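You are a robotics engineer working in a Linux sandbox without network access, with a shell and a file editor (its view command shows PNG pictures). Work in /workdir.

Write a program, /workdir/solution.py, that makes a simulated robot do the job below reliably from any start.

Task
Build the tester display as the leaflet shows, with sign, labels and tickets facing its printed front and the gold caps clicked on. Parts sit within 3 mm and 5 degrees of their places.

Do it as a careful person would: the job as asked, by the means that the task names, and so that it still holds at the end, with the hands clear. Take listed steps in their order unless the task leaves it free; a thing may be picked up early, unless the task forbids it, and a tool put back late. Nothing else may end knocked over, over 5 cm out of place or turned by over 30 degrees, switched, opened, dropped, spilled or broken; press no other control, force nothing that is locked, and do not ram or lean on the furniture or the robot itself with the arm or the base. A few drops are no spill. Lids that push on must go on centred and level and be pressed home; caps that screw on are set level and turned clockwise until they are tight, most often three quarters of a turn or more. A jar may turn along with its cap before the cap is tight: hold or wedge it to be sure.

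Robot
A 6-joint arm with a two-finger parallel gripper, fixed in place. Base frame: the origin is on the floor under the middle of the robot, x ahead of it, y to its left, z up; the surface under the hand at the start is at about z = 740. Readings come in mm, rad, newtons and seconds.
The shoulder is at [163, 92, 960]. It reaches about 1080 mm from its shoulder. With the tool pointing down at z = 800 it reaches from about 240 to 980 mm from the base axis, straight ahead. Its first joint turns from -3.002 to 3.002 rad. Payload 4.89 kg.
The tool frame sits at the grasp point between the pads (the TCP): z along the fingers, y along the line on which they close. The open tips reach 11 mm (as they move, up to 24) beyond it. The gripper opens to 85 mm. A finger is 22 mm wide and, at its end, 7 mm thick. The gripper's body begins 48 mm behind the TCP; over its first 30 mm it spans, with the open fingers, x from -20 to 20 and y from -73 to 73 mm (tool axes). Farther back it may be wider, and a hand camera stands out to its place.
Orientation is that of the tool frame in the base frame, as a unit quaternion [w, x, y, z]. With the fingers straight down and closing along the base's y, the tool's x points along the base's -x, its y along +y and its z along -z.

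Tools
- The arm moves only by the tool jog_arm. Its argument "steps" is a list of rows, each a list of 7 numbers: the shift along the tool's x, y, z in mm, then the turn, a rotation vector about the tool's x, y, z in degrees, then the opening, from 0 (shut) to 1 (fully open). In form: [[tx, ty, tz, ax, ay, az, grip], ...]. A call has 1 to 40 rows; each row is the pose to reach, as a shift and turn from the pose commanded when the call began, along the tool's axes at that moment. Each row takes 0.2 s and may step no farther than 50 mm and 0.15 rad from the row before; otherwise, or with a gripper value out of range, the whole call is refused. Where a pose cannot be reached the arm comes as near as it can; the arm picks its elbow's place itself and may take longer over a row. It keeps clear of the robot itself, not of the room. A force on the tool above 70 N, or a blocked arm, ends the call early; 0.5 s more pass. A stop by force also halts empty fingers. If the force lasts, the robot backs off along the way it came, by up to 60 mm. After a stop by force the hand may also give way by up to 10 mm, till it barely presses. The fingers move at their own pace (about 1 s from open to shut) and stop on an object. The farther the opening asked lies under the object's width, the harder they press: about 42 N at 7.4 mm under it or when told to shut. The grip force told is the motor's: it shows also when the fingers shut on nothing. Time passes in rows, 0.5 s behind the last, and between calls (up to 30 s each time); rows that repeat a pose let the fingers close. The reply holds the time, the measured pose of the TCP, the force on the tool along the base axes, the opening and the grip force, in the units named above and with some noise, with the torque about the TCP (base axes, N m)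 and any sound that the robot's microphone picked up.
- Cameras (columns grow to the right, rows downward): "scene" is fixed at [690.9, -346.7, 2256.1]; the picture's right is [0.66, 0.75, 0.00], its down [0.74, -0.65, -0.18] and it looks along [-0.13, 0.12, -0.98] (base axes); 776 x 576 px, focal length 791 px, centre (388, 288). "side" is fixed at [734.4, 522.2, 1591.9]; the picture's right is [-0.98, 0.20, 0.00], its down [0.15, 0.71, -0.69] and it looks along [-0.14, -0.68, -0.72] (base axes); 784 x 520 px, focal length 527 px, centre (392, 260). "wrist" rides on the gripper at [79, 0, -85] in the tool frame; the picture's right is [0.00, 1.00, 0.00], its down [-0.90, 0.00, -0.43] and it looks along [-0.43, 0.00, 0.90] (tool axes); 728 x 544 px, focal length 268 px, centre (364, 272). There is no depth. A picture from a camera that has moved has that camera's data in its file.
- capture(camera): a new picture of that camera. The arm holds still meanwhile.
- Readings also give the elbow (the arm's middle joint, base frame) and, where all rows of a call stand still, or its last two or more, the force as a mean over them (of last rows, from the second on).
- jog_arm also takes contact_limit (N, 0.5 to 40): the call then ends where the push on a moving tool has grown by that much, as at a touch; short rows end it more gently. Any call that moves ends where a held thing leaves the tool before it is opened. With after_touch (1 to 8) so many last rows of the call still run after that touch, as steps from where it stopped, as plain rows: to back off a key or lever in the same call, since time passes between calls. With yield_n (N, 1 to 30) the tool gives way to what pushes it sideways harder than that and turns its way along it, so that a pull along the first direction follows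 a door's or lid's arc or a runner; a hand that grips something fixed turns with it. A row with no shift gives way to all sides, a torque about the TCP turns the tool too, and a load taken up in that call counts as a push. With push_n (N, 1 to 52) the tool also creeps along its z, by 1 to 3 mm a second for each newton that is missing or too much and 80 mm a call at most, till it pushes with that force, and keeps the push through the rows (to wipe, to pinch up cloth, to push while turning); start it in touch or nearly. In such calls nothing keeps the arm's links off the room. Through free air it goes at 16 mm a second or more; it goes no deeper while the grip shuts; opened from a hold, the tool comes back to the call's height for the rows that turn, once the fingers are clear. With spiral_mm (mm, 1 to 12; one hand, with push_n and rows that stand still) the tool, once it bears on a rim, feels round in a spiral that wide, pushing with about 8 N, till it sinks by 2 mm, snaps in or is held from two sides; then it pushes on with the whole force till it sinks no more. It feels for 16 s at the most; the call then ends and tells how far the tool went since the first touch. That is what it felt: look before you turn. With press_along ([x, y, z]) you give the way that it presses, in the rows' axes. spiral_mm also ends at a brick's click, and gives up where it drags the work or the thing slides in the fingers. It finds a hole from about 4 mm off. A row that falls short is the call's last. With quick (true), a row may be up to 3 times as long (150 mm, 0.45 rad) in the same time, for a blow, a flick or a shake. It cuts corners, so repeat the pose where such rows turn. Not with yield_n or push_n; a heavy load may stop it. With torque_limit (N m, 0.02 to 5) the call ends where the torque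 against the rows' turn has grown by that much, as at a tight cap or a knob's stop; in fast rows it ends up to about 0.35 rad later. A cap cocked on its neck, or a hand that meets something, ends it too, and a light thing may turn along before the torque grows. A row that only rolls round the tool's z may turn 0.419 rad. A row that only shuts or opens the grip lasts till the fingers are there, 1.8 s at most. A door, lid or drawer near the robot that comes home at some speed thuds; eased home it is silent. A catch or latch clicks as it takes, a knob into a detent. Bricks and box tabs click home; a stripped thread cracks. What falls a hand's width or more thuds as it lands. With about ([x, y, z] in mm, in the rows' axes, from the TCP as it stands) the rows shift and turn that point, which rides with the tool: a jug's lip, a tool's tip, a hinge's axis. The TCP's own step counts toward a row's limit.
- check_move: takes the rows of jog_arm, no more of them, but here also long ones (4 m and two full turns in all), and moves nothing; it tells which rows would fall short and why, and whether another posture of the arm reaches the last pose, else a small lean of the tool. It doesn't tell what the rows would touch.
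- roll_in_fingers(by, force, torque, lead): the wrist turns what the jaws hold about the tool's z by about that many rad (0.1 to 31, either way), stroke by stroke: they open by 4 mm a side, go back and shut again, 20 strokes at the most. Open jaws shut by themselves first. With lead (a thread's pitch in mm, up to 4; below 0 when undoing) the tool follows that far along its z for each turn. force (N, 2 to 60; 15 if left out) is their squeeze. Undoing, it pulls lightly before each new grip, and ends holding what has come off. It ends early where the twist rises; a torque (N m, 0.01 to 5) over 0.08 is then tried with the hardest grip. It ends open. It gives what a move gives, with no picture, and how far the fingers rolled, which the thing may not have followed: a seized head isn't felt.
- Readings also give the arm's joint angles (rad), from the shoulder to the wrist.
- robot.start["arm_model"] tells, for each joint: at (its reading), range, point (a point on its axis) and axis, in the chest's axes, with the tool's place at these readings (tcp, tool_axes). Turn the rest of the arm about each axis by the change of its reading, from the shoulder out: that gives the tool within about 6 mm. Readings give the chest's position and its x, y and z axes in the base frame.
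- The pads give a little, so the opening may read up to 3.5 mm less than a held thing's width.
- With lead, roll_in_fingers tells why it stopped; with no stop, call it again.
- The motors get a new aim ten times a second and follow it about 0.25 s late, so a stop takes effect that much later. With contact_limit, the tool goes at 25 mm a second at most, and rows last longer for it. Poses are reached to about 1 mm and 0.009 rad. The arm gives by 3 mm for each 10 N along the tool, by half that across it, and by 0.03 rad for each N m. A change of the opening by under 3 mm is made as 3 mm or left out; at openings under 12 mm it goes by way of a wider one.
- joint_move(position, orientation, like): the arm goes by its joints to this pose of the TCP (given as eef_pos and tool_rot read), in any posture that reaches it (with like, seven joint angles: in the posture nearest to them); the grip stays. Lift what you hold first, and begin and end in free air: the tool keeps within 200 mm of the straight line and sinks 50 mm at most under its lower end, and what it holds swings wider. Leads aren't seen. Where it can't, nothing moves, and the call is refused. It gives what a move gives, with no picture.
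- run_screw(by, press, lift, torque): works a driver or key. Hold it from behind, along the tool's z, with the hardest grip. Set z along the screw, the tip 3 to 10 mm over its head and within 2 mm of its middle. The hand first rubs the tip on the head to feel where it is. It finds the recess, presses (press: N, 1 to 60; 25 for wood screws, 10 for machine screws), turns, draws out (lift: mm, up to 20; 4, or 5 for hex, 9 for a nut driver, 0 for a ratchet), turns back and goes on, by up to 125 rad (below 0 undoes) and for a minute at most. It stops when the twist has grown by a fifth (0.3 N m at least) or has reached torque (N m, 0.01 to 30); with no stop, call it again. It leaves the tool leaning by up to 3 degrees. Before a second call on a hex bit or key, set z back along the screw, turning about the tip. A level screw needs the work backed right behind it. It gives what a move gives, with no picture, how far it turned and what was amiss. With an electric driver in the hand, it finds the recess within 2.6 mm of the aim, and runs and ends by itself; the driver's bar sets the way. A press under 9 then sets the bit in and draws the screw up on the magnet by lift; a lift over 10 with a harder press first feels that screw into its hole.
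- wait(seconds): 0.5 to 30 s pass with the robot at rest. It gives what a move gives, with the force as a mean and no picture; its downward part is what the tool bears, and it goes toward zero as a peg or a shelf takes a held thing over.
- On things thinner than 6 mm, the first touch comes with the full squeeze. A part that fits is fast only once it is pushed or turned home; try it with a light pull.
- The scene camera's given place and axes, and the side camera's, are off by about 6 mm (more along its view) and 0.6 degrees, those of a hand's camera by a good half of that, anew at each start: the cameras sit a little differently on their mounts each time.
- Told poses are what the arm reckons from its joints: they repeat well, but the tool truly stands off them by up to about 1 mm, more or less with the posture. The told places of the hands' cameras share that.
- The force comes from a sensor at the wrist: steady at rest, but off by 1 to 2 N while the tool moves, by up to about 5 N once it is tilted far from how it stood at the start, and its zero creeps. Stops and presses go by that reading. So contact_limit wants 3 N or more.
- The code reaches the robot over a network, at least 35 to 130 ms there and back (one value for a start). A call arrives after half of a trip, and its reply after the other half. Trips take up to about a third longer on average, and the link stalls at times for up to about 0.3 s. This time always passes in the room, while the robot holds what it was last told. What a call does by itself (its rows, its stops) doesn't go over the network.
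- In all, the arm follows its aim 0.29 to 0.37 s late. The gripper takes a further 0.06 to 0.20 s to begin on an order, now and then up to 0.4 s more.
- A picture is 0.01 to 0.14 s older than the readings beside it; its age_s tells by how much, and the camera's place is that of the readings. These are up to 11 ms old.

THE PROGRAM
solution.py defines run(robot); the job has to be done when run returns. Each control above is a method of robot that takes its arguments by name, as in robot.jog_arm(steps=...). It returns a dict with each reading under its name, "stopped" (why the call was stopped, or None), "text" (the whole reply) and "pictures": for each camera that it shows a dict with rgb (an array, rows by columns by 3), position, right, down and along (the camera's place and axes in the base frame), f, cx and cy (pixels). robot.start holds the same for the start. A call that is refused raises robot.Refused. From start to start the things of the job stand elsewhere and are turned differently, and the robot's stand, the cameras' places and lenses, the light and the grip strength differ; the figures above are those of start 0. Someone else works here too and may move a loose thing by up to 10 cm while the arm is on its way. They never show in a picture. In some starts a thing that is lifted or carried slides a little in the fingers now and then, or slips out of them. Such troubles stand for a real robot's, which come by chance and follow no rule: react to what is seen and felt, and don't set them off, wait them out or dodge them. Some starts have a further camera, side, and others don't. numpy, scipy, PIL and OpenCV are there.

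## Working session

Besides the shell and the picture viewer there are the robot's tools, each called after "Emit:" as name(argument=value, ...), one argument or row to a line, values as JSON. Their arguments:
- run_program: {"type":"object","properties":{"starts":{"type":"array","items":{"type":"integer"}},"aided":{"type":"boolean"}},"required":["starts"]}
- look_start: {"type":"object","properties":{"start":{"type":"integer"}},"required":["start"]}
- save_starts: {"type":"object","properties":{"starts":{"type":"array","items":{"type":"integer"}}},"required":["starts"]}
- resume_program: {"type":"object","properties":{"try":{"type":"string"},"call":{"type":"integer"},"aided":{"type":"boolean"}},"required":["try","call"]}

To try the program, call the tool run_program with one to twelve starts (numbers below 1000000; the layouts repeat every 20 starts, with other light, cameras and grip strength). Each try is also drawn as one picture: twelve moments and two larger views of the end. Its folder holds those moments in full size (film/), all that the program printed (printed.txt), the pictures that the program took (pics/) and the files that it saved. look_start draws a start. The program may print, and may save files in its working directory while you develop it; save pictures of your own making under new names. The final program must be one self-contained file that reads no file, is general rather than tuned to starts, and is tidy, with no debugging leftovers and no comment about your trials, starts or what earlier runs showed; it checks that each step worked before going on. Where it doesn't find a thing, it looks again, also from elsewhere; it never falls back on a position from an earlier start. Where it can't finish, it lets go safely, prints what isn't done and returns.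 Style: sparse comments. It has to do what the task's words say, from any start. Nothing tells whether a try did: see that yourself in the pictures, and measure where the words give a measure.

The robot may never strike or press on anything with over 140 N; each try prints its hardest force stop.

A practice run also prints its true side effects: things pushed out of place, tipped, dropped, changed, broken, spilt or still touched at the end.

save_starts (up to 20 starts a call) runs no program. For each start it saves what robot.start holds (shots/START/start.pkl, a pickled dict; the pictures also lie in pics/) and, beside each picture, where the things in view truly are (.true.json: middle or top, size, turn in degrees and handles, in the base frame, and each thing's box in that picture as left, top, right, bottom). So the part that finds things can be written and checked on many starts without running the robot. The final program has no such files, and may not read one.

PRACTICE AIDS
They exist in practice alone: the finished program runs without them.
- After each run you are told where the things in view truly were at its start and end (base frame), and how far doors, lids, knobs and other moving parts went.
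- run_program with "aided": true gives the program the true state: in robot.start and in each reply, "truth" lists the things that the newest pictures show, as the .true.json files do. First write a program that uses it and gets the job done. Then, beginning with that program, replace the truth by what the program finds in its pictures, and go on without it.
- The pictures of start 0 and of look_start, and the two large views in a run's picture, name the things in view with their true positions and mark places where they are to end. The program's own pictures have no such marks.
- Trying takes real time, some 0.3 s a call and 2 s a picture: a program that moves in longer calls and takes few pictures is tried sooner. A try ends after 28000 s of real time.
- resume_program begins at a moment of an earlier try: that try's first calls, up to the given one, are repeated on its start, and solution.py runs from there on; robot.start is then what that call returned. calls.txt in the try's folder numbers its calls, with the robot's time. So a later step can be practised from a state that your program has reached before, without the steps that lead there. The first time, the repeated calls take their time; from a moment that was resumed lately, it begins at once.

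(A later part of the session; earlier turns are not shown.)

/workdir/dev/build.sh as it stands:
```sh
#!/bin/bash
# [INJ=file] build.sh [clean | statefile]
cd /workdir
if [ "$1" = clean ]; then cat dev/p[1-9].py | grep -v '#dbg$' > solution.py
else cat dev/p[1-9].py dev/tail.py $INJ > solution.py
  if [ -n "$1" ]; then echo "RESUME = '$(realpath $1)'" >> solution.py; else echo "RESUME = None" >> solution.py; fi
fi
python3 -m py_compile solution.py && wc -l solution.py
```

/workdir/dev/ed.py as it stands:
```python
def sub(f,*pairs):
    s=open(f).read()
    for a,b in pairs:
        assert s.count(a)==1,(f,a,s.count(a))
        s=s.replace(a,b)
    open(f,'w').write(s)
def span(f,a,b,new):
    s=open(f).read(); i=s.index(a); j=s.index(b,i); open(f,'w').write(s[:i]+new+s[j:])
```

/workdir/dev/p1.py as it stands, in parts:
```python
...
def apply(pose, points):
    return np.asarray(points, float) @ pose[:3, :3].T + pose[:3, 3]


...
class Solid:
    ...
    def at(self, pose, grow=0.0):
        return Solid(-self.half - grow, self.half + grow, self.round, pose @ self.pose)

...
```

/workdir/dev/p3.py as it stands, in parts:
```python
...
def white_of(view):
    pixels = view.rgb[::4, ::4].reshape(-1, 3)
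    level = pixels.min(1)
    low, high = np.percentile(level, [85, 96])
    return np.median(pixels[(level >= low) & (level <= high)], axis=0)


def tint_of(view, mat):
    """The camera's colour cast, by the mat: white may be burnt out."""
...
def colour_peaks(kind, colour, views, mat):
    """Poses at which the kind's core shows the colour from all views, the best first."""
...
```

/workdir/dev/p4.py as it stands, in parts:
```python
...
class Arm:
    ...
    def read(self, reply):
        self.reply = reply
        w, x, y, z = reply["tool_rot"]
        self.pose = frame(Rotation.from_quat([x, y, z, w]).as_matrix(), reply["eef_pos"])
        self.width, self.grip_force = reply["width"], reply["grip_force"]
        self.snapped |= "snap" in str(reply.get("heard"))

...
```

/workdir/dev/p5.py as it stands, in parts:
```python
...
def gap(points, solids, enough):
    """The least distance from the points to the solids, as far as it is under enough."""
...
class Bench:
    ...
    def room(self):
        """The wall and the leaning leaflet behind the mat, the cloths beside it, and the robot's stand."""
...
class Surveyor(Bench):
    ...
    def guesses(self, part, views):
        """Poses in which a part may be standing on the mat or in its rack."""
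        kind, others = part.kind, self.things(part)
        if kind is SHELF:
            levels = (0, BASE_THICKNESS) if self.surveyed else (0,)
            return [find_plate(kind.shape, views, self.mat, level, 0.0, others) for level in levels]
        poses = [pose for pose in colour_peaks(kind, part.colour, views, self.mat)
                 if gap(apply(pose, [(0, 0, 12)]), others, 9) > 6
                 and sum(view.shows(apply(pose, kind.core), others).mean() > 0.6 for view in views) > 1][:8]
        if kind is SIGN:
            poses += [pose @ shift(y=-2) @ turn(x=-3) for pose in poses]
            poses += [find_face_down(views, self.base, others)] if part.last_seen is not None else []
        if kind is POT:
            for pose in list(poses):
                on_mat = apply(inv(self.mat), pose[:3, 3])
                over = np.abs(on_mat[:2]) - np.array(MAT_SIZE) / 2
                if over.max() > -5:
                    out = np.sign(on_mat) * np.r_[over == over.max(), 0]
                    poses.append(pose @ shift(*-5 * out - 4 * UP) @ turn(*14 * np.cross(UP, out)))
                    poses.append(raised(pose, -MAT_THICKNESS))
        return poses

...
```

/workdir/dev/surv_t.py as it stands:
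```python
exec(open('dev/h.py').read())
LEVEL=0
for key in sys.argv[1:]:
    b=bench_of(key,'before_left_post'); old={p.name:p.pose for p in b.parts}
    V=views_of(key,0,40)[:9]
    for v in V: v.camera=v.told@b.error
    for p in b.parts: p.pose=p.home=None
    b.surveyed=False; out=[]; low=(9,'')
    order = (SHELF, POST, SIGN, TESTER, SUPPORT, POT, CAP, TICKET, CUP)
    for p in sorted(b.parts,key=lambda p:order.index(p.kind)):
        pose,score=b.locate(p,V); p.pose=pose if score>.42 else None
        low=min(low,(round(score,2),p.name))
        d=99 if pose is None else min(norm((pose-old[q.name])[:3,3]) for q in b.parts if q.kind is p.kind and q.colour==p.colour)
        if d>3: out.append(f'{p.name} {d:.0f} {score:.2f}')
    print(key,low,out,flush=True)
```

```bash
cd /workdir; export OMP_NUM_THREADS=1 OPENBLAS_NUM_THREADS=1; python3 - <<'E'
exec(open('/workdir/dev/ed.py').read())
sub('dev/p5.py',("""        poses = [pose for pose in colour_peaks(kind, part.colour, views, self.mat)
                 if gap(apply(pose, [(0, 0, 12)]), others, 9) > 6
""","""        drawings = [] if self.leaflet is None else [self.room()[0].at(np.eye(4), -18)]
        poses = [pose for pose in colour_peaks(kind, part.colour, views, self.mat)
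                 if gap(apply(pose, [(0, 0, 12)]), others + drawings, 9) > 6
"""))
sub('dev/surv_t.py',("    for v in V: v.camera=v.told@b.error\n","""    V[0].camera=V[0].told; w=white_of(V[0]); g=w/w[1]/tint_of(V[0],b.mat)
    for v in V: v.camera=v.told@b.error; v.rgb=np.float32(v.rgb*g)
"""))
E
(python3 dev/surv_t.py 34/161 33/152 31/284 23/213 22/200 22/201 22/202 22/203 > /tmp/s1.txt 2>&1 &) ; python3 dev/surv_t.py 28/254 32/143 23/216 26/251 22/204 22/205 22/206 22/207 2>&1 | tail -12; sleep 20; cat /tmp/s1.txt
```

```text
28/254 (np.float64(0.67), 'steel cup') []
32/143 (np.float64(0.74), 'steel cup') []
23/216 (np.float64(0.69), 'steel cup') []
Traceback (most recent call last):
  File "/workdir/dev/surv_t.py", line 14, in <module>
    d=99 if pose is None else min(norm((pose-old[q.name])[:3,3]) for q in b.parts if q.kind is p.kind and q.colour==p.colour)
                              ~~~^^^^^^^^^^^^^^^^^^^^^^^^^^^^^^^^^^^^^^^^^^^^^^^^^^^^^^^^^^^^^^^^^^^^^^^^^^^^^^^^^^^^^^^^^^^^
  File "/workdir/dev/surv_t.py", line 14, in <genexpr>
    d=99 if pose is None else min(norm((pose-old[q.name])[:3,3]) for q in b.parts if q.kind is p.kind and q.colour==p.colour)
                                        ~~~~^~~~~~~~~~~~
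TypeError: unsupported operand type(s) for -: 'float' and 'NoneType'
34/161 (np.float64(0.73), 'steel cup') ['steel cup 376 0.73']
33/152 (np.float64(0.55), 'steel cup') []
31/284 (np.float64(0.71), 'steel cup') []
23/213 (np.float64(0.82), 'brown pot') []
```

```bash
cd /workdir; export OMP_NUM_THREADS=1 OPENBLAS_NUM_THREADS=1; python3 dev/surv_t.py 22/204 22/205 22/206 2>&1 | tail -5; cat /tmp/s1.txt | tail -5; dev/build.sh clean; python3 dev/lint.py; wc -l solution.py; grep -n "dbg\|INJECT" solution.py | head
```

```text
22/204 (np.float64(0.75), 'sign') []
22/205 (np.float64(0.8), 'steel cup') []
22/206 (np.float64(0.8), 'sign') []
31/284 (np.float64(0.71), 'steel cup') []
23/213 (np.float64(0.82), 'brown pot') []
22/200 (np.float64(0.56), 'steel cup') []
22/201 (np.float64(0.69), 'steel cup') []
22/202 (np.float64(0.81), 'sign') []
2428 solution.py
unused def run
long []
2428 solution.py
```

Emit:
run_program(
  starts=[288,289,290,291,292,293,294,295,296,297,298,299],
)

```text
start 288: the program ran to its end; ended at 840 s after 482 calls; force stops 0; side effects: none; picture: runs/040_start288/film.png
truly, at the start (base frame, mm): shelf support middle [963.0, 107.0, 796.0], turned -135.0 degrees; grooved post middle [1030.0, 40.0, 862.0], turned -135.0 degrees; shelf support middle [921.0, 65.0, 796.0], turned -135.0 degrees; grooved post middle [988.0, -2.0, 862.0], turned -135.0 degrees; display shelf middle [661.0, -190.0, 758.0], turned -144.0 degrees; header sign middle [1050.0, -113.0, 797.0], turned -135.0 degrees; pink tester middle [595.0, -557.0, 793.0], turned -127.0 degrees; teal tester middle [687.0, -465.0, 793.0], turned -147.0 degrees; orange tester middle [534.0, -602.0, 793.0], turned -153.0 degrees; purple tester middle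 [641.0, -511.0, 793.0], turned -141.0 degrees; green cream pot middle [470.0, -424.0, 767.0], turned -124.0 degrees; green name ticket middle [443.0, -363.0, 767.0], turned -135.0 degrees; blue cream pot middle [410.0, -478.0, 767.0], turned -104.0 degrees; blue name ticket middle [390.0, -416.0, 767.0], turned -135.0 degrees; brown cream pot middle [579.0, -421.0, 767.0], turned -33.0 degrees; brown name ticket middle [496.0, -310.0, 767.0], turned -135.0 degrees
truly, at the end (base frame, mm): shelf support middle [893.0, -214.0, 800.0], turned -135.0 degrees; grooved post middle [768.0, -408.0, 866.0], turned 45.0 degrees; shelf support middle [726.0, -381.0, 800.0], turned -135.0 degrees; grooved post middle [920.0, -257.0, 866.0], turned -135.0 degrees; display shelf middle [809.0, -298.0, 832.0], turned -135.0 degrees; header sign middle [844.0, -332.0, 951.0], turned -135.0 degrees; pink tester middle [868.0, -241.0, 873.0], turned -137.0 degrees; teal tester middle [829.0, -279.0, 873.0], turned -136.0 degrees; orange tester middle [790.0, -316.0, 873.0], turned -135.0 degrees; purple tester middle [753.0, -356.0, 873.0], turned -135.0 degrees; green cream pot middle [832.0, -185.0, 785.0], turned -135.0 degrees; green name ticket middle [807.0, -159.0, 781.0], turned -134.0 degrees; blue cream pot middle [788.0, -231.0, 785.0], turned -134.0 degrees; blue name ticket middle [761.0, -205.0, 781.0], turned -134.0 degrees; brown cream pot middle [742.0, -276.0, 785.0], turned -135.0 degrees; brown name ticket middle [716.0, -250.0, 781.0], turned -134.0 degrees
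At the purple tester: the brown pot isn't where it was.
The display is built.

start 289: the program ran to its end; ended at 952 s after 294 calls; force stops 0; side effects: none; picture: runs/040_start289/film.png
truly, at the start (base frame, mm): shelf support middle [963.0, 107.0, 796.0], turned -135.0 degrees; grooved post middle [1030.0, 40.0, 862.0], turned -135.0 degrees; shelf support middle [921.0, 65.0, 796.0], turned -135.0 degrees; grooved post middle [988.0, -2.0, 862.0], turned -135.0 degrees; display shelf middle [706.0, -152.0, 758.0], turned 53.0 degrees; header sign middle [1050.0, -113.0, 797.0], turned -135.0 degrees; pink tester middle [579.0, -547.0, 793.0], turned 122.0 degrees; teal tester middle [687.0, -465.0, 793.0], turned -147.0 degrees; orange tester middle [549.0, -603.0, 793.0], turned -120.0 degrees; purple tester middle [641.0, -511.0, 793.0], turned -141.0 degrees; green cream pot middle [471.0, -420.0, 767.0], turned 153.0 degrees; green name ticket middle [443.0, -363.0, 767.0], turned -135.0 degrees; blue cream pot middle [600.0, -368.0, 767.0], turned -45.0 degrees; blue name ticket middle [390.0, -416.0, 767.0], turned -135.0 degrees; brown cream pot middle [582.0, -446.0, 767.0], turned 178.0 degrees; brown name ticket middle [496.0, -310.0, 767.0], turned -135.0 degrees
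truly, at the end (base frame, mm): shelf support middle [963.0, 107.0, 796.0], turned -135.0 degrees; grooved post middle [768.0, -408.0, 866.0], turned 45.0 degrees; shelf support middle [921.0, 65.0, 796.0], turned -135.0 degrees; grooved post middle [920.0, -256.0, 866.0], turned -135.0 degrees; display shelf middle [706.0, -152.0, 758.0], turned 53.0 degrees; header sign middle [886.0, -384.0, 747.0], turned -135.0 degrees; pink tester middle [579.0, -547.0, 793.0], turned 122.0 degrees; teal tester middle [687.0, -465.0, 793.0], turned -147.0 degrees; orange tester middle [549.0, -603.0, 793.0], turned -120.0 degrees; purple tester middle [641.0, -511.0, 793.0], turned -141.0 degrees; green cream pot middle [471.0, -420.0, 767.0], turned 154.0 degrees; green name ticket middle [443.0, -363.0, 767.0], turned -135.0 degrees; blue cream pot middle [600.0, -368.0, 767.0], turned -45.0 degrees; blue name ticket middle [390.0, -416.0, 767.0], turned -135.0 degrees; brown cream pot middle [582.0, -446.0, 767.0], turned 178.0 degrees; brown name ticket middle [496.0, -310.0, 767.0], turned -135.0 degrees
The sign isn't to be seen in its place.
At the sign: the hand can't get at the sign.
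At the sign: the hand can't get at the sign.
At the sign: the hand can't get at the sign.
At the sign: the hand can't get at the sign.
At the sign: the hand can't get at the sign.
At the sign: the hand can't get at the sign.
Stopped: the sign can't be put in its place.
Not done: the sign is not in its place; the left cap is not in its place; the right cap is not in its place; the left support is not in its place; the right support is not in its place; the shelf is not in its place; the pink tester is not in its place; the teal tester is not in its place; the orange tester is not in its place; the purple tester is not in its place; the green pot is not in its place; the blue pot is not in its place; the brown pot is not in its place; the steel cup is not in its place; the green ticket is not in its place; the blue ticket is not in its place; the brown ticket is not in its place.

start 290: the program ran to its end; ended at 833 s after 475 calls; force stops 0; side effects: none; picture: runs/040_start290/film.png
truly, at the start (base frame, mm): shelf support middle [857.0, 72.0, 796.0], turned -135.0 degrees; grooved post middle [924.0, 5.0, 862.0], turned -135.0 degrees; shelf support middle [815.0, 30.0, 796.0], turned -135.0 degrees; grooved post middle [882.0, -37.0, 862.0], turned -135.0 degrees; display shelf middle [567.0, -197.0, 758.0], turned -133.0 degrees; header sign middle [943.0, -149.0, 797.0], turned -135.0 degrees; pink tester middle [489.0, -593.0, 793.0], turned -127.0 degrees; teal tester middle [581.0, -501.0, 793.0], turned -147.0 degrees; orange tester middle [450.0, -634.0, 793.0], turned 47.0 degrees; purple tester middle [530.0, -555.0, 793.0], turned -105.0 degrees; green cream pot middle [397.0, -550.0, 767.0], turned -128.0 degrees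; green name ticket middle [337.0, -398.0, 767.0], turned -135.0 degrees; blue cream pot middle [430.0, -366.0, 767.0], turned 20.0 degrees; blue name ticket middle [284.0, -451.0, 767.0], turned -135.0 degrees; brown cream pot middle [373.0, -466.0, 767.0], turned -139.0 degrees; brown name ticket middle [390.0, -345.0, 767.0], turned -135.0 degrees
truly, at the end (base frame, mm): shelf support middle [787.0, -249.0, 800.0], turned -135.0 degrees; grooved post middle [662.0, -444.0, 866.0], turned 46.0 degrees; shelf support middle [619.0, -416.0, 800.0], turned -135.0 degrees; grooved post middle [814.0, -292.0, 866.0], turned -135.0 degrees; display shelf middle [703.0, -332.0, 832.0], turned -135.0 degrees; header sign middle [738.0, -367.0, 951.0], turned -135.0 degrees; pink tester middle [762.0, -276.0, 873.0], turned -135.0 degrees; teal tester middle [724.0, -313.0, 873.0], turned -135.0 degrees; orange tester middle [684.0, -352.0, 873.0], turned -135.0 degrees; purple tester middle [646.0, -389.0, 873.0], turned -135.0 degrees; green cream pot middle [727.0, -221.0, 785.0], turned -135.0 degrees; green name ticket middle [701.0, -195.0, 781.0], turned -134.0 degrees; blue cream pot middle [682.0, -266.0, 785.0], turned -134.0 degrees; blue name ticket middle [656.0, -240.0, 781.0], turned -134.0 degrees; brown cream pot middle [636.0, -311.0, 785.0], turned -135.0 degrees; brown name ticket middle [611.0, -285.0, 781.0], turned -134.0 degrees
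At the left post: the right support isn't where it was.
The display is built.

start 291: the program ran to its end; ended at 849 s after 493 calls; force stops 0; side effects: none; picture: runs/040_start291/film.png
truly, at the start (base frame, mm): shelf support middle [786.0, 72.0, 796.0], turned -135.0 degrees; grooved post middle [853.0, 5.0, 862.0], turned -135.0 degrees; shelf support middle [744.0, 30.0, 796.0], turned -135.0 degrees; grooved post middle [811.0, -37.0, 862.0], turned -135.0 degrees; display shelf middle [520.0, -173.0, 758.0], turned 47.0 degrees; header sign middle [873.0, -149.0, 797.0], turned -135.0 degrees; pink tester middle [419.0, -593.0, 793.0], turned -127.0 degrees; teal tester middle [511.0, -501.0, 793.0], turned -147.0 degrees; orange tester middle [373.0, -639.0, 793.0], turned -120.0 degrees; purple tester middle [478.0, -542.0, 793.0], turned 120.0 degrees; green cream pot middle [354.0, -572.0, 767.0], turned -10.0 degrees; green name ticket middle [267.0, -398.0, 767.0], turned -135.0 degrees; blue cream pot middle [436.0, -441.0, 767.0], turned -131.0 degrees; blue name ticket middle [214.0, -451.0, 767.0], turned -135.0 degrees; brown cream pot middle [264.0, -476.0, 767.0], turned 35.0 degrees; brown name ticket middle [320.0, -345.0, 767.0], turned -135.0 degrees
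truly, at the end (base frame, mm): shelf support middle [716.0, -249.0, 800.0], turned -135.0 degrees; grooved post middle [744.0, -292.0, 866.0], turned -135.0 degrees; shelf support middle [549.0, -416.0, 800.0], turned -135.0 degrees; grooved post middle [591.0, -444.0, 866.0], turned 45.0 degrees; display shelf middle [633.0, -333.0, 832.0], turned 45.0 degrees; header sign middle [667.0, -368.0, 951.0], turned -135.0 degrees; pink tester middle [691.0, -276.0, 873.0], turned -134.0 degrees; teal tester middle [652.0, -314.0, 873.0], turned -135.0 degrees; orange tester middle [614.0, -352.0, 873.0], turned -134.0 degrees; purple tester middle [575.0, -390.0, 873.0], turned -135.0 degrees; green cream pot middle [655.0, -221.0, 785.0], turned -135.0 degrees; green name ticket middle [630.0, -195.0, 781.0], turned -134.0 degrees; blue cream pot middle [611.0, -266.0, 785.0], turned -135.0 degrees; blue name ticket middle [585.0, -240.0, 781.0], turned -134.0 degrees; brown cream pot middle [566.0, -311.0, 785.0], turned -135.0 degrees; brown name ticket middle [539.0, -285.0, 781.0], turned -134.0 degrees
The left cap hasn't clicked.
The display is built.

start 292: the program ran to its end; ended at 901 s after 503 calls; force stops 0; side effects: none; picture: runs/040_start292/film.png
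truly, at the start (base frame, mm): shelf support middle [786.0, 1.0, 796.0], turned -135.0 degrees; grooved post middle [853.0, -66.0, 862.0], turned -135.0 degrees; shelf support middle [744.0, -41.0, 796.0], turned -135.0 degrees; grooved post middle [811.0, -108.0, 862.0], turned -135.0 degrees; display shelf middle [481.0, -300.0, 758.0], turned -147.0 degrees; header sign middle [873.0, -219.0, 797.0], turned -135.0 degrees; pink tester middle [419.0, -663.0, 793.0], turned -127.0 degrees; teal tester middle [511.0, -571.0, 793.0], turned -147.0 degrees; orange tester middle [373.0, -709.0, 793.0], turned -120.0 degrees; purple tester middle [465.0, -617.0, 793.0], turned -141.0 degrees; green cream pot middle [349.0, -653.0, 767.0], turned -148.0 degrees; green name ticket middle [267.0, -469.0, 767.0], turned -135.0 degrees; blue cream pot middle [366.0, -448.0, 767.0], turned 127.0 degrees; blue name ticket middle [214.0, -522.0, 767.0], turned -135.0 degrees; brown cream pot middle [312.0, -499.0, 767.0], turned -45.0 degrees; brown name ticket middle [320.0, -416.0, 767.0], turned -135.0 degrees
truly, at the end (base frame, mm): shelf support middle [716.0, -320.0, 800.0], turned -135.0 degrees; grooved post middle [591.0, -515.0, 866.0], turned 45.0 degrees; shelf support middle [549.0, -487.0, 800.0], turned -135.0 degrees; grooved post middle [744.0, -362.0, 866.0], turned -135.0 degrees; display shelf middle [632.0, -403.0, 832.0], turned -135.0 degrees; header sign middle [668.0, -439.0, 951.0], turned -135.0 degrees; pink tester middle [690.0, -347.0, 873.0], turned -134.0 degrees; teal tester middle [651.0, -385.0, 873.0], turned -135.0 degrees; orange tester middle [613.0, -423.0, 873.0], turned -135.0 degrees; purple tester middle [575.0, -460.0,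 873.0], turned -135.0 degrees; green cream pot middle [656.0, -292.0, 785.0], turned -135.0 degrees; green name ticket middle [630.0, -265.0, 781.0], turned -134.0 degrees; blue cream pot middle [610.0, -337.0, 785.0], turned -135.0 degrees; blue name ticket middle [585.0, -310.0, 781.0], turned -134.0 degrees; brown cream pot middle [566.0, -382.0, 785.0], turned -135.0 degrees; brown name ticket middle [539.0, -356.0, 781.0], turned -134.0 degrees
The right cap hasn't clicked.
At the shelf: the shelf isn't where it was.
The display is built.

start 293: the program ran to its end; ended at 1002 s after 507 calls; force stops 0; side effects: none; picture: runs/040_start293/film.png
truly, at the start (base frame, mm): shelf support middle [786.0, 72.0, 796.0], turned -135.0 degrees; grooved post middle [853.0, 5.0, 862.0], turned -135.0 degrees; shelf support middle [744.0, 30.0, 796.0], turned -135.0 degrees; grooved post middle [811.0, -38.0, 862.0], turned -135.0 degrees; display shelf middle [513.0, -168.0, 758.0], turned -156.0 degrees; header sign middle [873.0, -149.0, 797.0], turned -135.0 degrees; pink tester middle [414.0, -604.0, 793.0], turned 82.0 degrees; teal tester middle [510.0, -501.0, 793.0], turned -147.0 degrees; orange tester middle [373.0, -639.0, 793.0], turned -120.0 degrees; purple tester middle [464.0, -547.0, 793.0], turned -141.0 degrees; green cream pot middle [354.0, -401.0, 767.0], turned 142.0 degrees; green name ticket middle [266.0, -398.0, 767.0], turned -135.0 degrees; blue cream pot middle [464.0, -651.0, 762.0], turned 15.0 degrees; blue name ticket middle [213.0, -451.0, 767.0], turned -135.0 degrees; brown cream pot middle [311.0, -474.0, 767.0], turned -129.0 degrees; brown name ticket middle [320.0, -345.0, 767.0], turned -135.0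 degrees
truly, at the end (base frame, mm): shelf support middle [715.0, -249.0, 800.0], turned -135.0 degrees; grooved post middle [743.0, -292.0, 866.0], turned -134.0 degrees; shelf support middle [549.0, -416.0, 800.0], turned -135.0 degrees; grooved post middle [591.0, -444.0, 866.0], turned 45.0 degrees; display shelf middle [632.0, -333.0, 832.0], turned -135.0 degrees; header sign middle [667.0, -368.0, 951.0], turned -135.0 degrees; pink tester middle [690.0, -275.0, 873.0], turned -134.0 degrees; teal tester middle [652.0, -314.0, 873.0], turned -137.0 degrees; orange tester middle [613.0, -352.0, 873.0], turned -135.0 degrees; purple tester middle [574.0, -390.0, 873.0], turned -136.0 degrees; green cream pot middle [655.0, -221.0, 785.0], turned -135.0 degrees; green name ticket middle [630.0, -195.0, 781.0], turned -134.0 degrees; blue cream pot middle [610.0, -266.0, 785.0], turned -135.0 degrees; blue name ticket middle [585.0, -240.0, 781.0], turned -134.0 degrees; brown cream pot middle [565.0, -311.0, 785.0], turned -136.0 degrees; brown name ticket middle [540.0, -285.0, 781.0], turned -134.0 degrees
At the teal tester: a move stopped (stopped in row 6: the held thing left the tool; the co.
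At the blue pot: the blue pot isn't where it was.
The display is built.

start 294: the program ran to its end; ended at 876 s after 492 calls; force stops 0; side effects: none; picture: runs/040_start294/film.png
truly, at the start (base frame, mm): shelf support middle [892.0, 107.0, 796.0], turned -135.0 degrees; grooved post middle [960.0, 40.0, 862.0], turned -135.0 degrees; shelf support middle [850.0, 65.0, 796.0], turned -135.0 degrees; grooved post middle [917.0, -2.0, 862.0], turned -135.0 degrees; display shelf middle [602.0, -161.0, 758.0], turned -133.0 degrees; header sign middle [979.0, -113.0, 797.0], turned -135.0 degrees; pink tester middle [508.0, -561.0, 793.0], turned 125.0 degrees; teal tester middle [617.0, -465.0, 793.0], turned -147.0 degrees; orange tester middle [479.0, -603.0, 793.0], turned -120.0 degrees; purple tester middle [571.0, -511.0, 793.0], turned -141.0 degrees; green cream pot middle [371.0, -418.0, 767.0], turned 135.0 degrees; green name ticket middle [373.0, -363.0, 767.0], turned -135.0 degrees; blue cream pot middle [542.0, -405.0, 767.0], turned -131.0 degrees; blue name ticket middle [320.0, -416.0, 767.0], turned -135.0 degrees; brown cream pot middle [507.0, -470.0, 767.0], turned 44.0 degrees; brown name ticket middle [426.0, -310.0, 767.0], turned -135.0 degrees
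truly, at the end (base frame, mm): shelf support middle [821.0, -214.0, 800.0], turned -135.0 degrees; grooved post middle [698.0, -408.0, 866.0], turned 45.0 degrees; shelf support middle [655.0, -380.0, 800.0], turned -135.0 degrees; grooved post middle [850.0, -256.0, 866.0], turned -135.0 degrees; display shelf middle [738.0, -297.0, 832.0], turned -135.0 degrees; header sign middle [774.0, -332.0, 951.0], turned -135.0 degrees; pink tester middle [795.0, -240.0, 873.0], turned -134.0 degrees; teal tester middle [758.0, -278.0, 873.0], turned -134.0 degrees; orange tester middle [720.0, -316.0, 873.0], turned -134.0 degrees; purple tester middle [681.0, -355.0, 873.0], turned -136.0 degrees; green cream pot middle [762.0, -185.0, 785.0], turned -136.0 degrees; green name ticket middle [736.0, -159.0, 781.0], turned -134.0 degrees; blue cream pot middle [716.0, -231.0, 785.0], turned -135.0 degrees; blue name ticket middle [691.0, -204.0, 781.0], turned -134.0 degrees; brown cream pot middle [671.0, -275.0, 785.0], turned -135.0 degrees; brown name ticket middle [646.0, -250.0, 781.0], turned -134.0 degrees
At the green pot: the green pot isn't where it was.
The display is built.

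start 295: the program ran to its end; ended at 1214 s after 671 calls; force stops 0; side effects: none; picture: runs/040_start295/film.png
truly, at the start (base frame, mm): shelf support middle [786.0, 72.0, 796.0], turned -135.0 degrees; grooved post middle [853.0, 5.0, 862.0], turned -135.0 degrees; shelf support middle [744.0, 30.0, 796.0], turned -135.0 degrees; grooved post middle [811.0, -37.0, 862.0], turned -135.0 degrees; display shelf middle [496.0, -197.0, 758.0], turned -134.0 degrees; header sign middle [873.0, -149.0, 797.0], turned -135.0 degrees; pink tester middle [419.0, -593.0, 793.0], turned -127.0 degrees; teal tester middle [519.0, -511.0, 793.0], turned 146.0 degrees; orange tester middle [375.0, -658.0, 793.0], turned -170.0 degrees; purple tester middle [465.0, -547.0, 793.0], turned -141.0 degrees; green cream pot middle [279.0, -450.0, 767.0], turned 29.0 degrees; green name ticket middle [267.0, -398.0, 767.0], turned -135.0 degrees; blue cream pot middle [473.0, -640.0, 762.0], turned -43.0 degrees; blue name ticket middle [214.0, -451.0, 767.0], turned -135.0 degrees; brown cream pot middle [406.0, -513.0, 767.0], turned 176.0 degrees; brown name ticket middle [320.0, -345.0, 767.0], turned -135.0 degrees
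truly, at the end (base frame, mm): shelf support middle [716.0, -249.0, 800.0], turned -135.0 degrees; grooved post middle [744.0, -292.0, 866.0], turned -135.0 degrees; shelf support middle [549.0, -416.0, 800.0], turned -135.0 degrees; grooved post middle [592.0, -444.0, 866.0], turned 45.0 degrees; display shelf middle [632.0, -333.0, 832.0], turned -135.0 degrees; header sign middle [668.0, -368.0, 951.0], turned -135.0 degrees; pink tester middle [690.0, -276.0, 873.0], turned -134.0 degrees; teal tester middle [651.0, -314.0, 873.0], turned -136.0 degrees; orange tester middle [613.0, -353.0, 873.0], turned -135.0 degrees; purple tester middle [575.0, -391.0, 873.0], turned -136.0 degrees; green cream pot middle [656.0, -221.0, 785.0], turned -136.0 degrees; green name ticket middle [630.0, -194.0, 781.0], turned -134.0 degrees; blue cream pot middle [611.0, -265.0, 785.0], turned -135.0 degrees; blue name ticket middle [584.0, -240.0, 781.0], turned -134.0 degrees; brown cream pot middle [566.0, -311.0, 785.0], turned -135.0 degrees; brown name ticket middle [540.0, -285.0, 781.0], turned -134.0 degrees
At the pink tester: a move stopped (stopped in row 6: the held thing left the tool; the co.
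At the purple tester: a move stopped (stopped in row 6: the held thing left the tool; the co.
At the purple tester: a move stopped (stopped in row 6: the held thing left the tool; the co.
At the green pot: a move stopped (stopped in row 12: the held thing left the tool; the c.
The purple tester doesn't face the front.
The display is built.

start 296: the program ran to its end; ended at 823 s after 462 calls; force stops 0; side effects: none; picture: runs/040_start296/film.png
truly, at the start (base frame, mm): shelf support middle [822.0, 178.0, 796.0], turned -135.0 degrees; grooved post middle [889.0, 111.0, 862.0], turned -135.0 degrees; shelf support middle [779.0, 136.0, 796.0], turned -135.0 degrees; grooved post middle [846.0, 69.0, 862.0], turned -135.0 degrees; display shelf middle [532.0, -91.0, 758.0], turned -134.0 degrees; header sign middle [908.0, -43.0, 797.0], turned -135.0 degrees; pink tester middle [442.0, -480.0, 793.0], turned 21.0 degrees; teal tester middle [546.0, -395.0, 793.0], turned -147.0 degrees; orange tester middle [408.0, -532.0, 793.0], turned -120.0 degrees; purple tester middle [500.0, -441.0, 793.0], turned -141.0 degrees; green cream pot middle [362.0, -444.0, 767.0], turned -128.0 degrees; green name ticket middle [302.0, -292.0, 767.0], turned -135.0 degrees; blue cream pot middle [450.0, -589.0, 762.0], turned -132.0 degrees; blue name ticket middle [249.0, -345.0, 767.0], turned -135.0 degrees; brown cream pot middle [456.0, -367.0, 767.0], turned 64.0 degrees; brown name ticket middle [355.0, -239.0, 767.0], turned -135.0 degrees
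truly, at the end (base frame, mm): shelf support middle [751.0, -143.0, 800.0], turned -135.0 degrees; grooved post middle [779.0, -186.0, 866.0], turned -135.0 degrees; shelf support middle [584.0, -310.0, 800.0], turned -135.0 degrees; grooved post middle [627.0, -337.0, 866.0], turned 44.0 degrees; display shelf middle [668.0, -227.0, 832.0], turned -135.0 degrees; header sign middle [703.0, -261.0, 951.0], turned -135.0 degrees; pink tester middle [726.0, -170.0, 873.0], turned -136.0 degrees; teal tester middle [688.0, -209.0, 873.0], turned -135.0 degrees; orange tester middle [649.0, -247.0, 873.0], turned -134.0 degrees; purple tester middle [611.0, -285.0, 873.0], turned -134.0 degrees; green cream pot middle [692.0, -115.0, 785.0], turned -136.0 degrees; green name ticket middle [666.0, -88.0, 781.0], turned -134.0 degrees; blue cream pot middle [647.0, -160.0, 785.0], turned -134.0 degrees; blue name ticket middle [621.0, -133.0, 781.0], turned -134.0 degrees; brown cream pot middle [601.0, -205.0, 785.0], turned -136.0 degrees; brown name ticket middle [575.0, -179.0, 781.0], turned -134.0 degrees
The display is built.

start 297: the program ran to its end; ended at 840 s after 473 calls; force stops 0; side effects: none; picture: runs/040_start297/film.png
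truly, at the start (base frame, mm): shelf support middle [822.0, 107.0, 796.0], turned -135.0 degrees; grooved post middle [889.0, 40.0, 862.0], turned -135.0 degrees; shelf support middle [779.0, 65.0, 796.0], turned -135.0 degrees; grooved post middle [846.0, -2.0, 862.0], turned -135.0 degrees; display shelf middle [532.0, -161.0, 758.0], turned -133.0 degrees; header sign middle [908.0, -113.0, 797.0], turned -135.0 degrees; pink tester middle [463.0, -572.0, 793.0], turned -109.0 degrees; teal tester middle [546.0, -465.0, 793.0], turned -147.0 degrees; orange tester middle [408.0, -603.0, 793.0], turned -120.0 degrees; purple tester middle [500.0, -511.0, 793.0], turned -141.0 degrees; green cream pot middle [338.0, -478.0, 767.0], turned 5.0 degrees; green name ticket middle [302.0, -363.0, 767.0], turned -135.0 degrees; blue cream pot middle [464.0, -386.0, 767.0], turned -57.0 degrees; blue name ticket middle [249.0, -416.0, 767.0], turned -135.0 degrees; brown cream pot middle [429.0, -489.0, 767.0], turned -15.0 degrees; brown name ticket middle [355.0, -310.0, 767.0], turned -135.0 degrees
truly, at the end (base frame, mm): shelf support middle [751.0, -214.0, 800.0], turned -135.0 degrees; grooved post middle [627.0, -408.0, 866.0], turned 45.0 degrees; shelf support middle [584.0, -380.0, 800.0], turned -135.0 degrees; grooved post middle [779.0, -256.0, 866.0], turned -135.0 degrees; display shelf middle [668.0, -297.0, 832.0], turned -135.0 degrees; header sign middle [703.0, -332.0, 951.0], turned -135.0 degrees; pink tester middle [726.0, -240.0, 873.0], turned -136.0 degrees; teal tester middle [687.0, -279.0, 873.0], turned -137.0 degrees; orange tester middle [649.0, -316.0, 873.0], turned -136.0 degrees; purple tester middle [611.0, -355.0, 873.0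], turned -136.0 degrees; green cream pot middle [691.0, -185.0, 785.0], turned -135.0 degrees; green name ticket middle [665.0, -159.0, 781.0], turned -134.0 degrees; blue cream pot middle [647.0, -231.0, 785.0], turned -135.0 degrees; blue name ticket middle [620.0, -205.0, 781.0], turned -134.0 degrees; brown cream pot middle [600.0, -275.0, 785.0], turned -135.0 degrees; brown name ticket middle [575.0, -250.0, 781.0], turned -134.0 degrees
The display is built.

start 298: the program ran to its end; ended at 11 s after 12 calls; force stops 0; side effects: none; picture: runs/040_start298/film.png
truly, at the start (base frame, mm): shelf support middle [892.0, -34.0, 796.0], turned -135.0 degrees; grooved post middle [960.0, -101.0, 862.0], turned -135.0 degrees; shelf support middle [850.0, -76.0, 796.0], turned -135.0 degrees; grooved post middle [917.0, -144.0, 862.0], turned -135.0 degrees; display shelf middle [602.0, -303.0, 758.0], turned -133.0 degrees; header sign middle [979.0, -255.0, 797.0], turned -135.0 degrees; pink tester middle [525.0, -699.0, 793.0], turned -127.0 degrees; teal tester middle [617.0, -607.0, 793.0], turned -147.0 degrees; orange tester middle [479.0, -745.0, 793.0], turned -120.0 degrees; purple tester middle [571.0, -653.0, 793.0], turned -141.0 degrees; green cream pot middle [349.0, -587.0, 767.0], turned -65.0 degrees; green name ticket middle [373.0, -504.0, 767.0], turned -135.0 degrees; blue cream pot middle [565.0, -559.0, 767.0], turned -17.0 degrees; blue name ticket middle [320.0, -557.0, 767.0], turned -135.0 degrees; brown cream pot middle [457.0, -672.0, 767.0], turned -114.0 degrees; brown name ticket middle [426.0, -451.0, 767.0], turned -135.0 degrees
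truly, at the end (base frame, mm): shelf support middle [892.0, -34.0, 796.0], turned -135.0 degrees; grooved post middle [960.0, -101.0, 862.0], turned -135.0 degrees; shelf support middle [850.0, -76.0, 796.0], turned -135.0 degrees; grooved post middle [917.0, -144.0, 862.0], turned -135.0 degrees; display shelf middle [602.0, -303.0, 758.0], turned -133.0 degrees; header sign middle [979.0, -255.0, 797.0], turned -135.0 degrees; pink tester middle [525.0, -699.0, 793.0], turned -127.0 degrees; teal tester middle [617.0, -607.0, 793.0], turned -147.0 degrees; orange tester middle [479.0, -745.0, 793.0], turned -120.0 degrees; purple tester middle [571.0, -653.0, 793.0], turned -141.0 degrees; green cream pot middle [349.0, -587.0, 767.0], turned -65.0 degrees; green name ticket middle [373.0, -504.0, 767.0], turned -135.0 degrees; blue cream pot middle [565.0, -559.0, 767.0], turned -17.0 degrees; blue name ticket middle [320.0, -557.0, 767.0], turned -135.0 degrees; brown cream pot middle [457.0, -672.0, 767.0], turned -114.0 degrees; brown name ticket middle [426.0, -451.0, 767.0], turned -135.0 degrees
Stopped: a move fell short.
Not done: the left post is not in its place; the right post is not in its place; the sign is not in its place; the left cap is not in its place; the right cap is not in its place; the left support is not in its place; the right support is not in its place; the shelf is not in its place; the pink tester is not in its place; the teal tester is not in its place; the orange tester is not in its place; the purple tester is not in its place; the green pot is not in its place; the blue pot is not in its place; the brown pot is not in its place; the steel cup is not in its place; the green ticket is not in its place; the blue ticket is not in its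 place; the brown ticket is not in its place.

start 299: the program ran to its end; ended at 946 s after 544 calls; force stops 0; side effects: none; picture: runs/040_start299/film.png
truly, at the start (base frame, mm): shelf support middle [857.0, 143.0, 796.0], turned -135.0 degrees; grooved post middle [924.0, 75.0, 862.0], turned -135.0 degrees; shelf support middle [815.0, 100.0, 796.0], turned -135.0 degrees; grooved post middle [882.0, 33.0, 862.0], turned -135.0 degrees; display shelf middle [554.0, -168.0, 758.0], turned 44.0 degrees; header sign middle [943.0, -78.0, 797.0], turned -135.0 degrees; pink tester middle [504.0, -520.0, 793.0], turned 98.0 degrees; teal tester middle [581.0, -430.0, 793.0], turned -147.0 degrees; orange tester middle [448.0, -554.0, 793.0], turned 173.0 degrees; purple tester middle [535.0, -476.0, 793.0], turned -141.0 degrees; green cream pot middle [462.0, -428.0, 767.0], turned -142.0 degrees; green name ticket middle [337.0, -327.0, 767.0], turned -135.0 degrees; blue cream pot middle [367.0, -520.0, 767.0], turned 37.0 degrees; blue name ticket middle [284.0, -380.0, 767.0], turned -135.0 degrees; brown cream pot middle [394.0, -344.0, 767.0], turned 52.0 degrees; brown name ticket middle [390.0, -274.0, 767.0], turned -135.0 degrees
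truly, at the end (base frame, mm): shelf support middle [787.0, -179.0, 800.0], turned -135.0 degrees; grooved post middle [662.0, -373.0, 866.0], turned 44.0 degrees; shelf support middle [620.0, -345.0, 800.0], turned -135.0 degrees; grooved post middle [814.0, -221.0, 866.0], turned -136.0 degrees; display shelf middle [703.0, -262.0, 832.0], turned 45.0 degrees; header sign middle [738.0, -297.0, 951.0], turned -135.0 degrees; pink tester middle [760.0, -205.0, 873.0], turned -134.0 degrees; teal tester middle [722.0, -243.0, 873.0], turned -133.0 degrees; orange tester middle [683.0, -281.0, 873.0], turned -135.0 degrees; purple tester middle [645.0, -319.0, 873.0], turned -134.0 degrees; green cream pot middle [727.0, -150.0, 785.0], turned -136.0 degrees; green name ticket middle [700.0, -124.0, 781.0], turned -134.0 degrees; blue cream pot middle [682.0, -195.0, 785.0], turned -135.0 degrees; blue name ticket middle [656.0, -169.0, 781.0], turned -134.0 degrees; brown cream pot middle [637.0, -240.0, 785.0], turned -135.0 degrees; brown name ticket middle [610.0, -214.0, 781.0], turned -134.0 degrees
The display is built.
```

```bash
cd /workdir; cp solution.py dev/clean_v2.py; ls runs/040_start298 runs/040_start298/pics; cat runs/040_start298/calls.txt | cut -c1-260; ls runs/040_start289; grep -n "" runs/040_start289/calls.txt | cut -c1-120 | sed -n 60,135p
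```

```text
runs/040_start298:
calls.txt
film
film.png
pics
printed.txt
solution.py

runs/040_start298/pics:
000_scene.json
000_scene.png
000_side.json
000_side.png
000_wrist.json
000_wrist.png
001_scene.json
001_scene.png
003_scene.json
003_scene.png
005_scene.json
005_scene.png
007_scene.json
007_scene.png
009_scene.json
009_scene.png
011_scene.json
011_scene.png
1 0.1 s capture
2 1.9 s jog_arm
3 2.0 s capture
4 3.9 s jog_arm
5 4.0 s capture
6 5.9 s jog_arm
7 6.0 s capture
8 7.9 s jog_arm
9 8.0 s capture
10 9.6 s jog_arm
11 9.7 s capture
12 10.8 s jog_arm
calls.txt
film
film.png
pics
printed.txt
solution.py
60:60 155.9 s jog_arm
61:61 156.9 s jog_arm
62:62 157.8 s jog_arm
63:63 159.2 s jog_arm
64:64 161.1 s jog_arm
65:65 169.1 s jog_arm
66:66 171.4 s jog_arm
67:67 171.6 s capture
68:68 172.8 s jog_arm
69:69 174.1 s jog_arm
70:70 175.1 s jog_arm
71:71 176.0 s jog_arm
72:72 177.0 s jog_arm
73:73 177.9 s jog_arm
74:74 180.7 s jog_arm
75:75 182.0 s jog_arm
76:76 184.3 s jog_arm
77:77 184.5 s capture
78:78 186.0 s jog_arm
79:79 191.9 s jog_arm
80:80 192.0 s capture
81:81 193.6 s jog_arm
82:82 193.8 s capture
83:83 194.9 s jog_arm
84:84 195.9 s jog_arm
85:85 196.8 s jog_arm
86:86 197.8 s jog_arm
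87:87 199.9 s jog_arm
88:88 200.8 s jog_arm
89:89 202.4 s jog_arm
90:90 204.3 s jog_arm
91:91 209.0 s jog_arm
92:92 209.1 s capture
93:93 210.5 s jog_arm
94:94 212.1 s jog_arm
95:95 213.2 s jog_arm
96:96 214.2 s jog_arm
97:97 215.1 s jog_arm
98:98 216.1 s jog_arm
99:99 217.4 s jog_arm
100:100 221.4 s jog_arm
101:101 222.5 s jog_arm
102:102 225.3 s jog_arm
103:103 226.6 s jog_arm
104:104 229.8 s jog_arm
105:105 231.3 s jog_arm
106:106 233.9 s jog_arm
107:107 239.7 s jog_arm
108:108 239.8 s capture
109:109 242.6 s jog_arm
110:110 242.7 s capture
111:111 245.6 s jog_arm
112:112 245.7 s capture
113:113 248.6 s jog_arm
114:114 250.7 s jog_arm
115:115 255.0 s jog_arm
116:116 255.2 s capture
117:117 257.8 s jog_arm
118:118 257.9 s capture
119:119 260.6 s jog_arm
120:120 260.7 s capture
121:121 263.1 s jog_arm
122:122 263.2 s capture
123:123 265.2 s jog_arm
124:124 265.3 s capture
125:125 268.1 s jog_arm
126:126 268.2 s capture
127:127 271.1 s jog_arm
128:128 271.2 s capture
129:129 294.5 s jog_arm
130:130 294.6 s capture
131:131 299.4 s jog_arm
132:132 299.6 s capture
133:133 302.8 s jog_arm
134:134 303.0 s capture
135:135 310.3 s jog_arm
```

```bash
cd /workdir; cat dev/p4.py
```

```text
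# ---------------------------------------------------------------- the arm

FULL_OPENING = 85.0
# The elbow's stretch (1 is straight), the first and the last joint's angles, and balls round the wrist.
Posture = collections.namedtuple("Posture", "stretch swing roll balls")


def tip_reach(opening):
    """How far the finger tips stand beyond the TCP."""
    return 24.3 - 0.94 * (57.15 - np.sqrt(57.15 ** 2 - (opening / 2 - 4.9) ** 2))


def finger_solids(opening):
    inner, tip = opening / 2, tip_reach(opening)
    solids = [Solid((-20, -42, -100), (20, 42, -48))]
    for s in (-1, 1):
        solids += [Solid((-11, s * inner, tip - 38), (11, s * (inner + 7), tip)),
                   Solid((-8, s * inner, tip - 42), (8, s * (inner + 13), tip - 6)),
                   Solid((-14, s * inner, -45), (14, s * (inner + 30), tip - 41)),
                   Solid((-20, s * inner / 2, -60), (20, s * (inner + 8), -36)),
                   Solid((-14, s * 30, -84), (14, s * (62 + opening / 8), tip - 62))]
    return solids


@functools.lru_cache(None)
def hand_points(opening):
    solids = finger_solids(opening) + [Solid((-55, -15, -120), (-32, 15, -83)),
                                       Solid((35, -15, -125), (97, 15, -83))]
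    return np.vstack([s.surface(7) for s in solids] + [drum(38, -200, -100).surface(12)])


def yaw_and_swing(tool):
    """A tool's turn about the vertical, and its lean as a rotation vector after that turn."""
    down = tool[:3, :3] @ pointing_down()[:3, :3].T
    _, _, z, w = Rotation.from_matrix(down).as_quat()
    yaw = np.degrees(2 * np.arctan2(z, w))
    return yaw, untwist(turn(z=-yaw) @ frame(down))[3:]


def between(a, b, step, angle_step, spins=0):
    """Tool poses from a to b that start and end gently, with so many full turns added to the yaw."""
    (yaw, swing), (last_yaw, last_swing) = yaw_and_swing(a), yaw_and_swing(b)
    turning, leaning, way = wrap(last_yaw - yaw) + 360 * spins, last_swing - swing, b[:3, 3] - a[:3, 3]
    count = int(np.ceil(1.6 * max(norm(way) / step, (abs(turning) + norm(leaning)) / angle_step) + 1e-3))
    return [standing(a[:3, 3] + t * way, yaw + t * turning) @ turn(*swing + t * leaning) @ pointing_down()
            for t in (1 - np.cos(np.pi * np.arange(1, count + 1) / count)) / 2]


def way_out(tool):
    """Upward, but not against either finger."""
    return unit(UP - tool[:3, 1] * tool[2, 1])


class Arm:
    """Moves the tool, keeps track of the commanded pose, and knows what the arm reaches."""

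    def __init__(self, robot):
        self.robot, self.snapped, self.barred = robot, False, []
        self.read(robot.start)
        self.aim, self.opening = self.pose, FULL_OPENING
        model = robot.start["arm_model"]
        point, axis, tcp = np.array(model["point"]), np.array(model["axis"]), np.array(model["tcp"])
        self.shoulder = point[0] + robot.start["chest position"]
        self.upper = norm(np.cross(point[3] - point[1], axis[1]))
        self.fore = norm(np.cross(point[4] - point[3], axis[1]))
        self.length = (tcp - point[5]) @ axis[6]
        self.wrist = abs((tcp - point[4]) @ axis[5])
        self.offset = (tcp - self.length * axis[6] - point[0]) @ axis[1]
        self.roll_limit = np.degrees(model["range"][6][1]) - 10

    def read(self, reply):
        self.reply = reply
        w, x, y, z = reply["tool_rot"]
        self.pose = frame(Rotation.from_quat([x, y, z, w]).as_matrix(), reply["eef_pos"])
        self.width, self.grip_force = reply["width"], reply["grip_force"]
        self.snapped |= "snap" in str(reply.get("heard"))

    def posture(self, pose):
        along = pose[:3, 2]
        centre = pose[:3, 3] - self.length * along
        out = centre - self.shoulder
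        swing = np.arctan2(out[1], out[0]) - np.arcsin(min(1, self.offset / norm(out[:2])))
        side = np.array([-np.sin(swing), np.cos(swing), 0])
        back = unit(np.cross(side, along))
        roll = np.degrees(np.arctan2(np.cross(back, pose[:3, 0]) @ along, back @ pose[:3, 0]))
        joint = centre + self.wrist * back
        span = joint - self.offset * side - self.shoulder
        cosine = (norm(span) ** 2 + self.fore ** 2 - self.upper ** 2) / (2 * norm(span) * self.fore)
        elbow = turn(*side * np.degrees(np.arccos(min(1, cosine))))[:3, :3] @ -unit(span)
        end = joint - self.offset * side
        balls = [centre - 20 * along, centre + 50 * back, joint + 20 * back, (joint + end) / 2, end,
                 end - 20 * side, end + 70 * elbow, end + 140 * elbow]
        return Posture(norm(span) / (self.upper + self.fore), np.degrees(swing), roll, np.array(balls))

    def reaches(self, pose, slack=0.0):
        stretch, swing, roll, balls = self.posture(pose)
        return (0.24 - slack < stretch < 0.992 + slack / 3 and abs(roll) < self.roll_limit + 400 * slack
                and swing > -103 - 200 * slack and all(slack or norm(balls[2] - ball) > 50 for ball in self.barred))

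    def sweep(self, a, b, step=44.0, angle_step=7.5):
        """Poses from a to b, turning the way that the last joint allows."""
        short = between(a, b, step, angle_step)
        rolls = np.array([self.posture(pose).roll for pose in [a] + short])
        spins = int(np.round((np.unwrap(rolls, period=360)[-1] - rolls[-1]) / 360))
        return between(a, b, step, angle_step, spins) if spins else short

    def jog(self, poses, **options):
        """One call. Returns why it stopped, or None."""
        start = self.aim
        rows = [[*map(float, untwist(inv(start) @ pose)), self.opening / FULL_OPENING] for pose in poses]
        try:
            self.read(self.robot.jog_arm(steps=rows, **options))
        except self.robot.Refused as refusal:
            raise Trouble(f"a move was refused ({refusal})") from refusal
        stopped = self.reply["stopped"]
        way = unit(poses[-1][:3, 3] - start[:3, 3])
        if stopped and "row's line" in stopped and np.allclose(start[:3, :3], poses[-1][:3, :3]):
            self.aim = shift(*way * (way @ (self.pose[:3, 3] - start[:3, 3]))) @ start
        elif stopped:
            self.aim = self.pose
        else:
            self.aim = poses[-1]
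        dbg("  jog", len(rows), options, untwist(inv(self.aim) @ self.pose), self.reply["force"], self.width, self.reply["grip_force"], stopped and stopped[:90], self.reply.get("heard", ""), level=2)  #dbg
        return stopped

    def follow(self, poses):
        """Goes through poses in free air."""
        while poses:
            count = 1
            while count < min(len(poses), 40) and norm(untwist(inv(self.aim) @ poses[count])[3:]) < 170:
                count += 1
            stopped = self.jog(poses[:count])
            if stopped:
                raise Trouble(f"a move stopped ({stopped})")
            short = untwist(inv(self.aim) @ self.pose)
            if norm(short[:3]) > 12 or norm(short[3:]) > 6:
                self.aim = self.pose
                self.barred.append(self.posture(poses[-1]).balls[2])
                raise NoWay("a move fell short")
            poses = poses[count:]
        error = untwist(inv(self.aim) @ self.pose)
        self.aim = self.aim @ twist(error * np.where(np.abs(error) > (1, 1, 1, 0.5, 0.5, 0.5), 1, 0.25))

    def glide(self, pose, step=25.0):
        self.follow(self.sweep(self.aim, pose, step))

    def settle(self, pose, tolerance=0.45):
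        """Goes to a pose close by and trims what the joints' friction leaves."""
        self.glide(pose)
        for _ in range(3):
            error = (pose[:3, 3] - self.pose[:3, 3]) * (1, 1, 0)
            if norm(error) < tolerance:
                break
            self.jog([shift(*0.7 * error) @ self.aim])

    def advance(self, way, limit, step=5.0):
        """Shifts by way until the force has grown by limit. Tells whether it did."""
        count = int(np.clip(np.ceil(norm(way) / step), 1, 40))
        stopped = self.jog([shift(*way * (i + 1) / count) @ self.aim for i in range(count)],
                           contact_limit=limit)
        if stopped and "force" not in stopped:
            raise Trouble(f"a move stopped ({stopped})")
        return bool(stopped)

    def press(self, force, way=np.zeros(3)):
        """Pushes down with a force while it shifts by way, and comes up again."""
        self.jog([shift(*way * i / 12) @ self.aim for i in range(1, 13)], push_n=force,
                 press_along=[float(-c) for c in self.aim[2, :3]])
        self.jog(between(self.aim, raised(self.aim, 20 + 0.6 * force), 15, 5))
        self.aim = self.pose

    def grip(self, opening):
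        self.opening = float(np.clip(opening, 0, FULL_OPENING))
        self.jog([self.aim])

    def holds(self):
        self.jog([self.aim] * 4)
        return self.width > 1.2 and self.grip_force > 2.5
```

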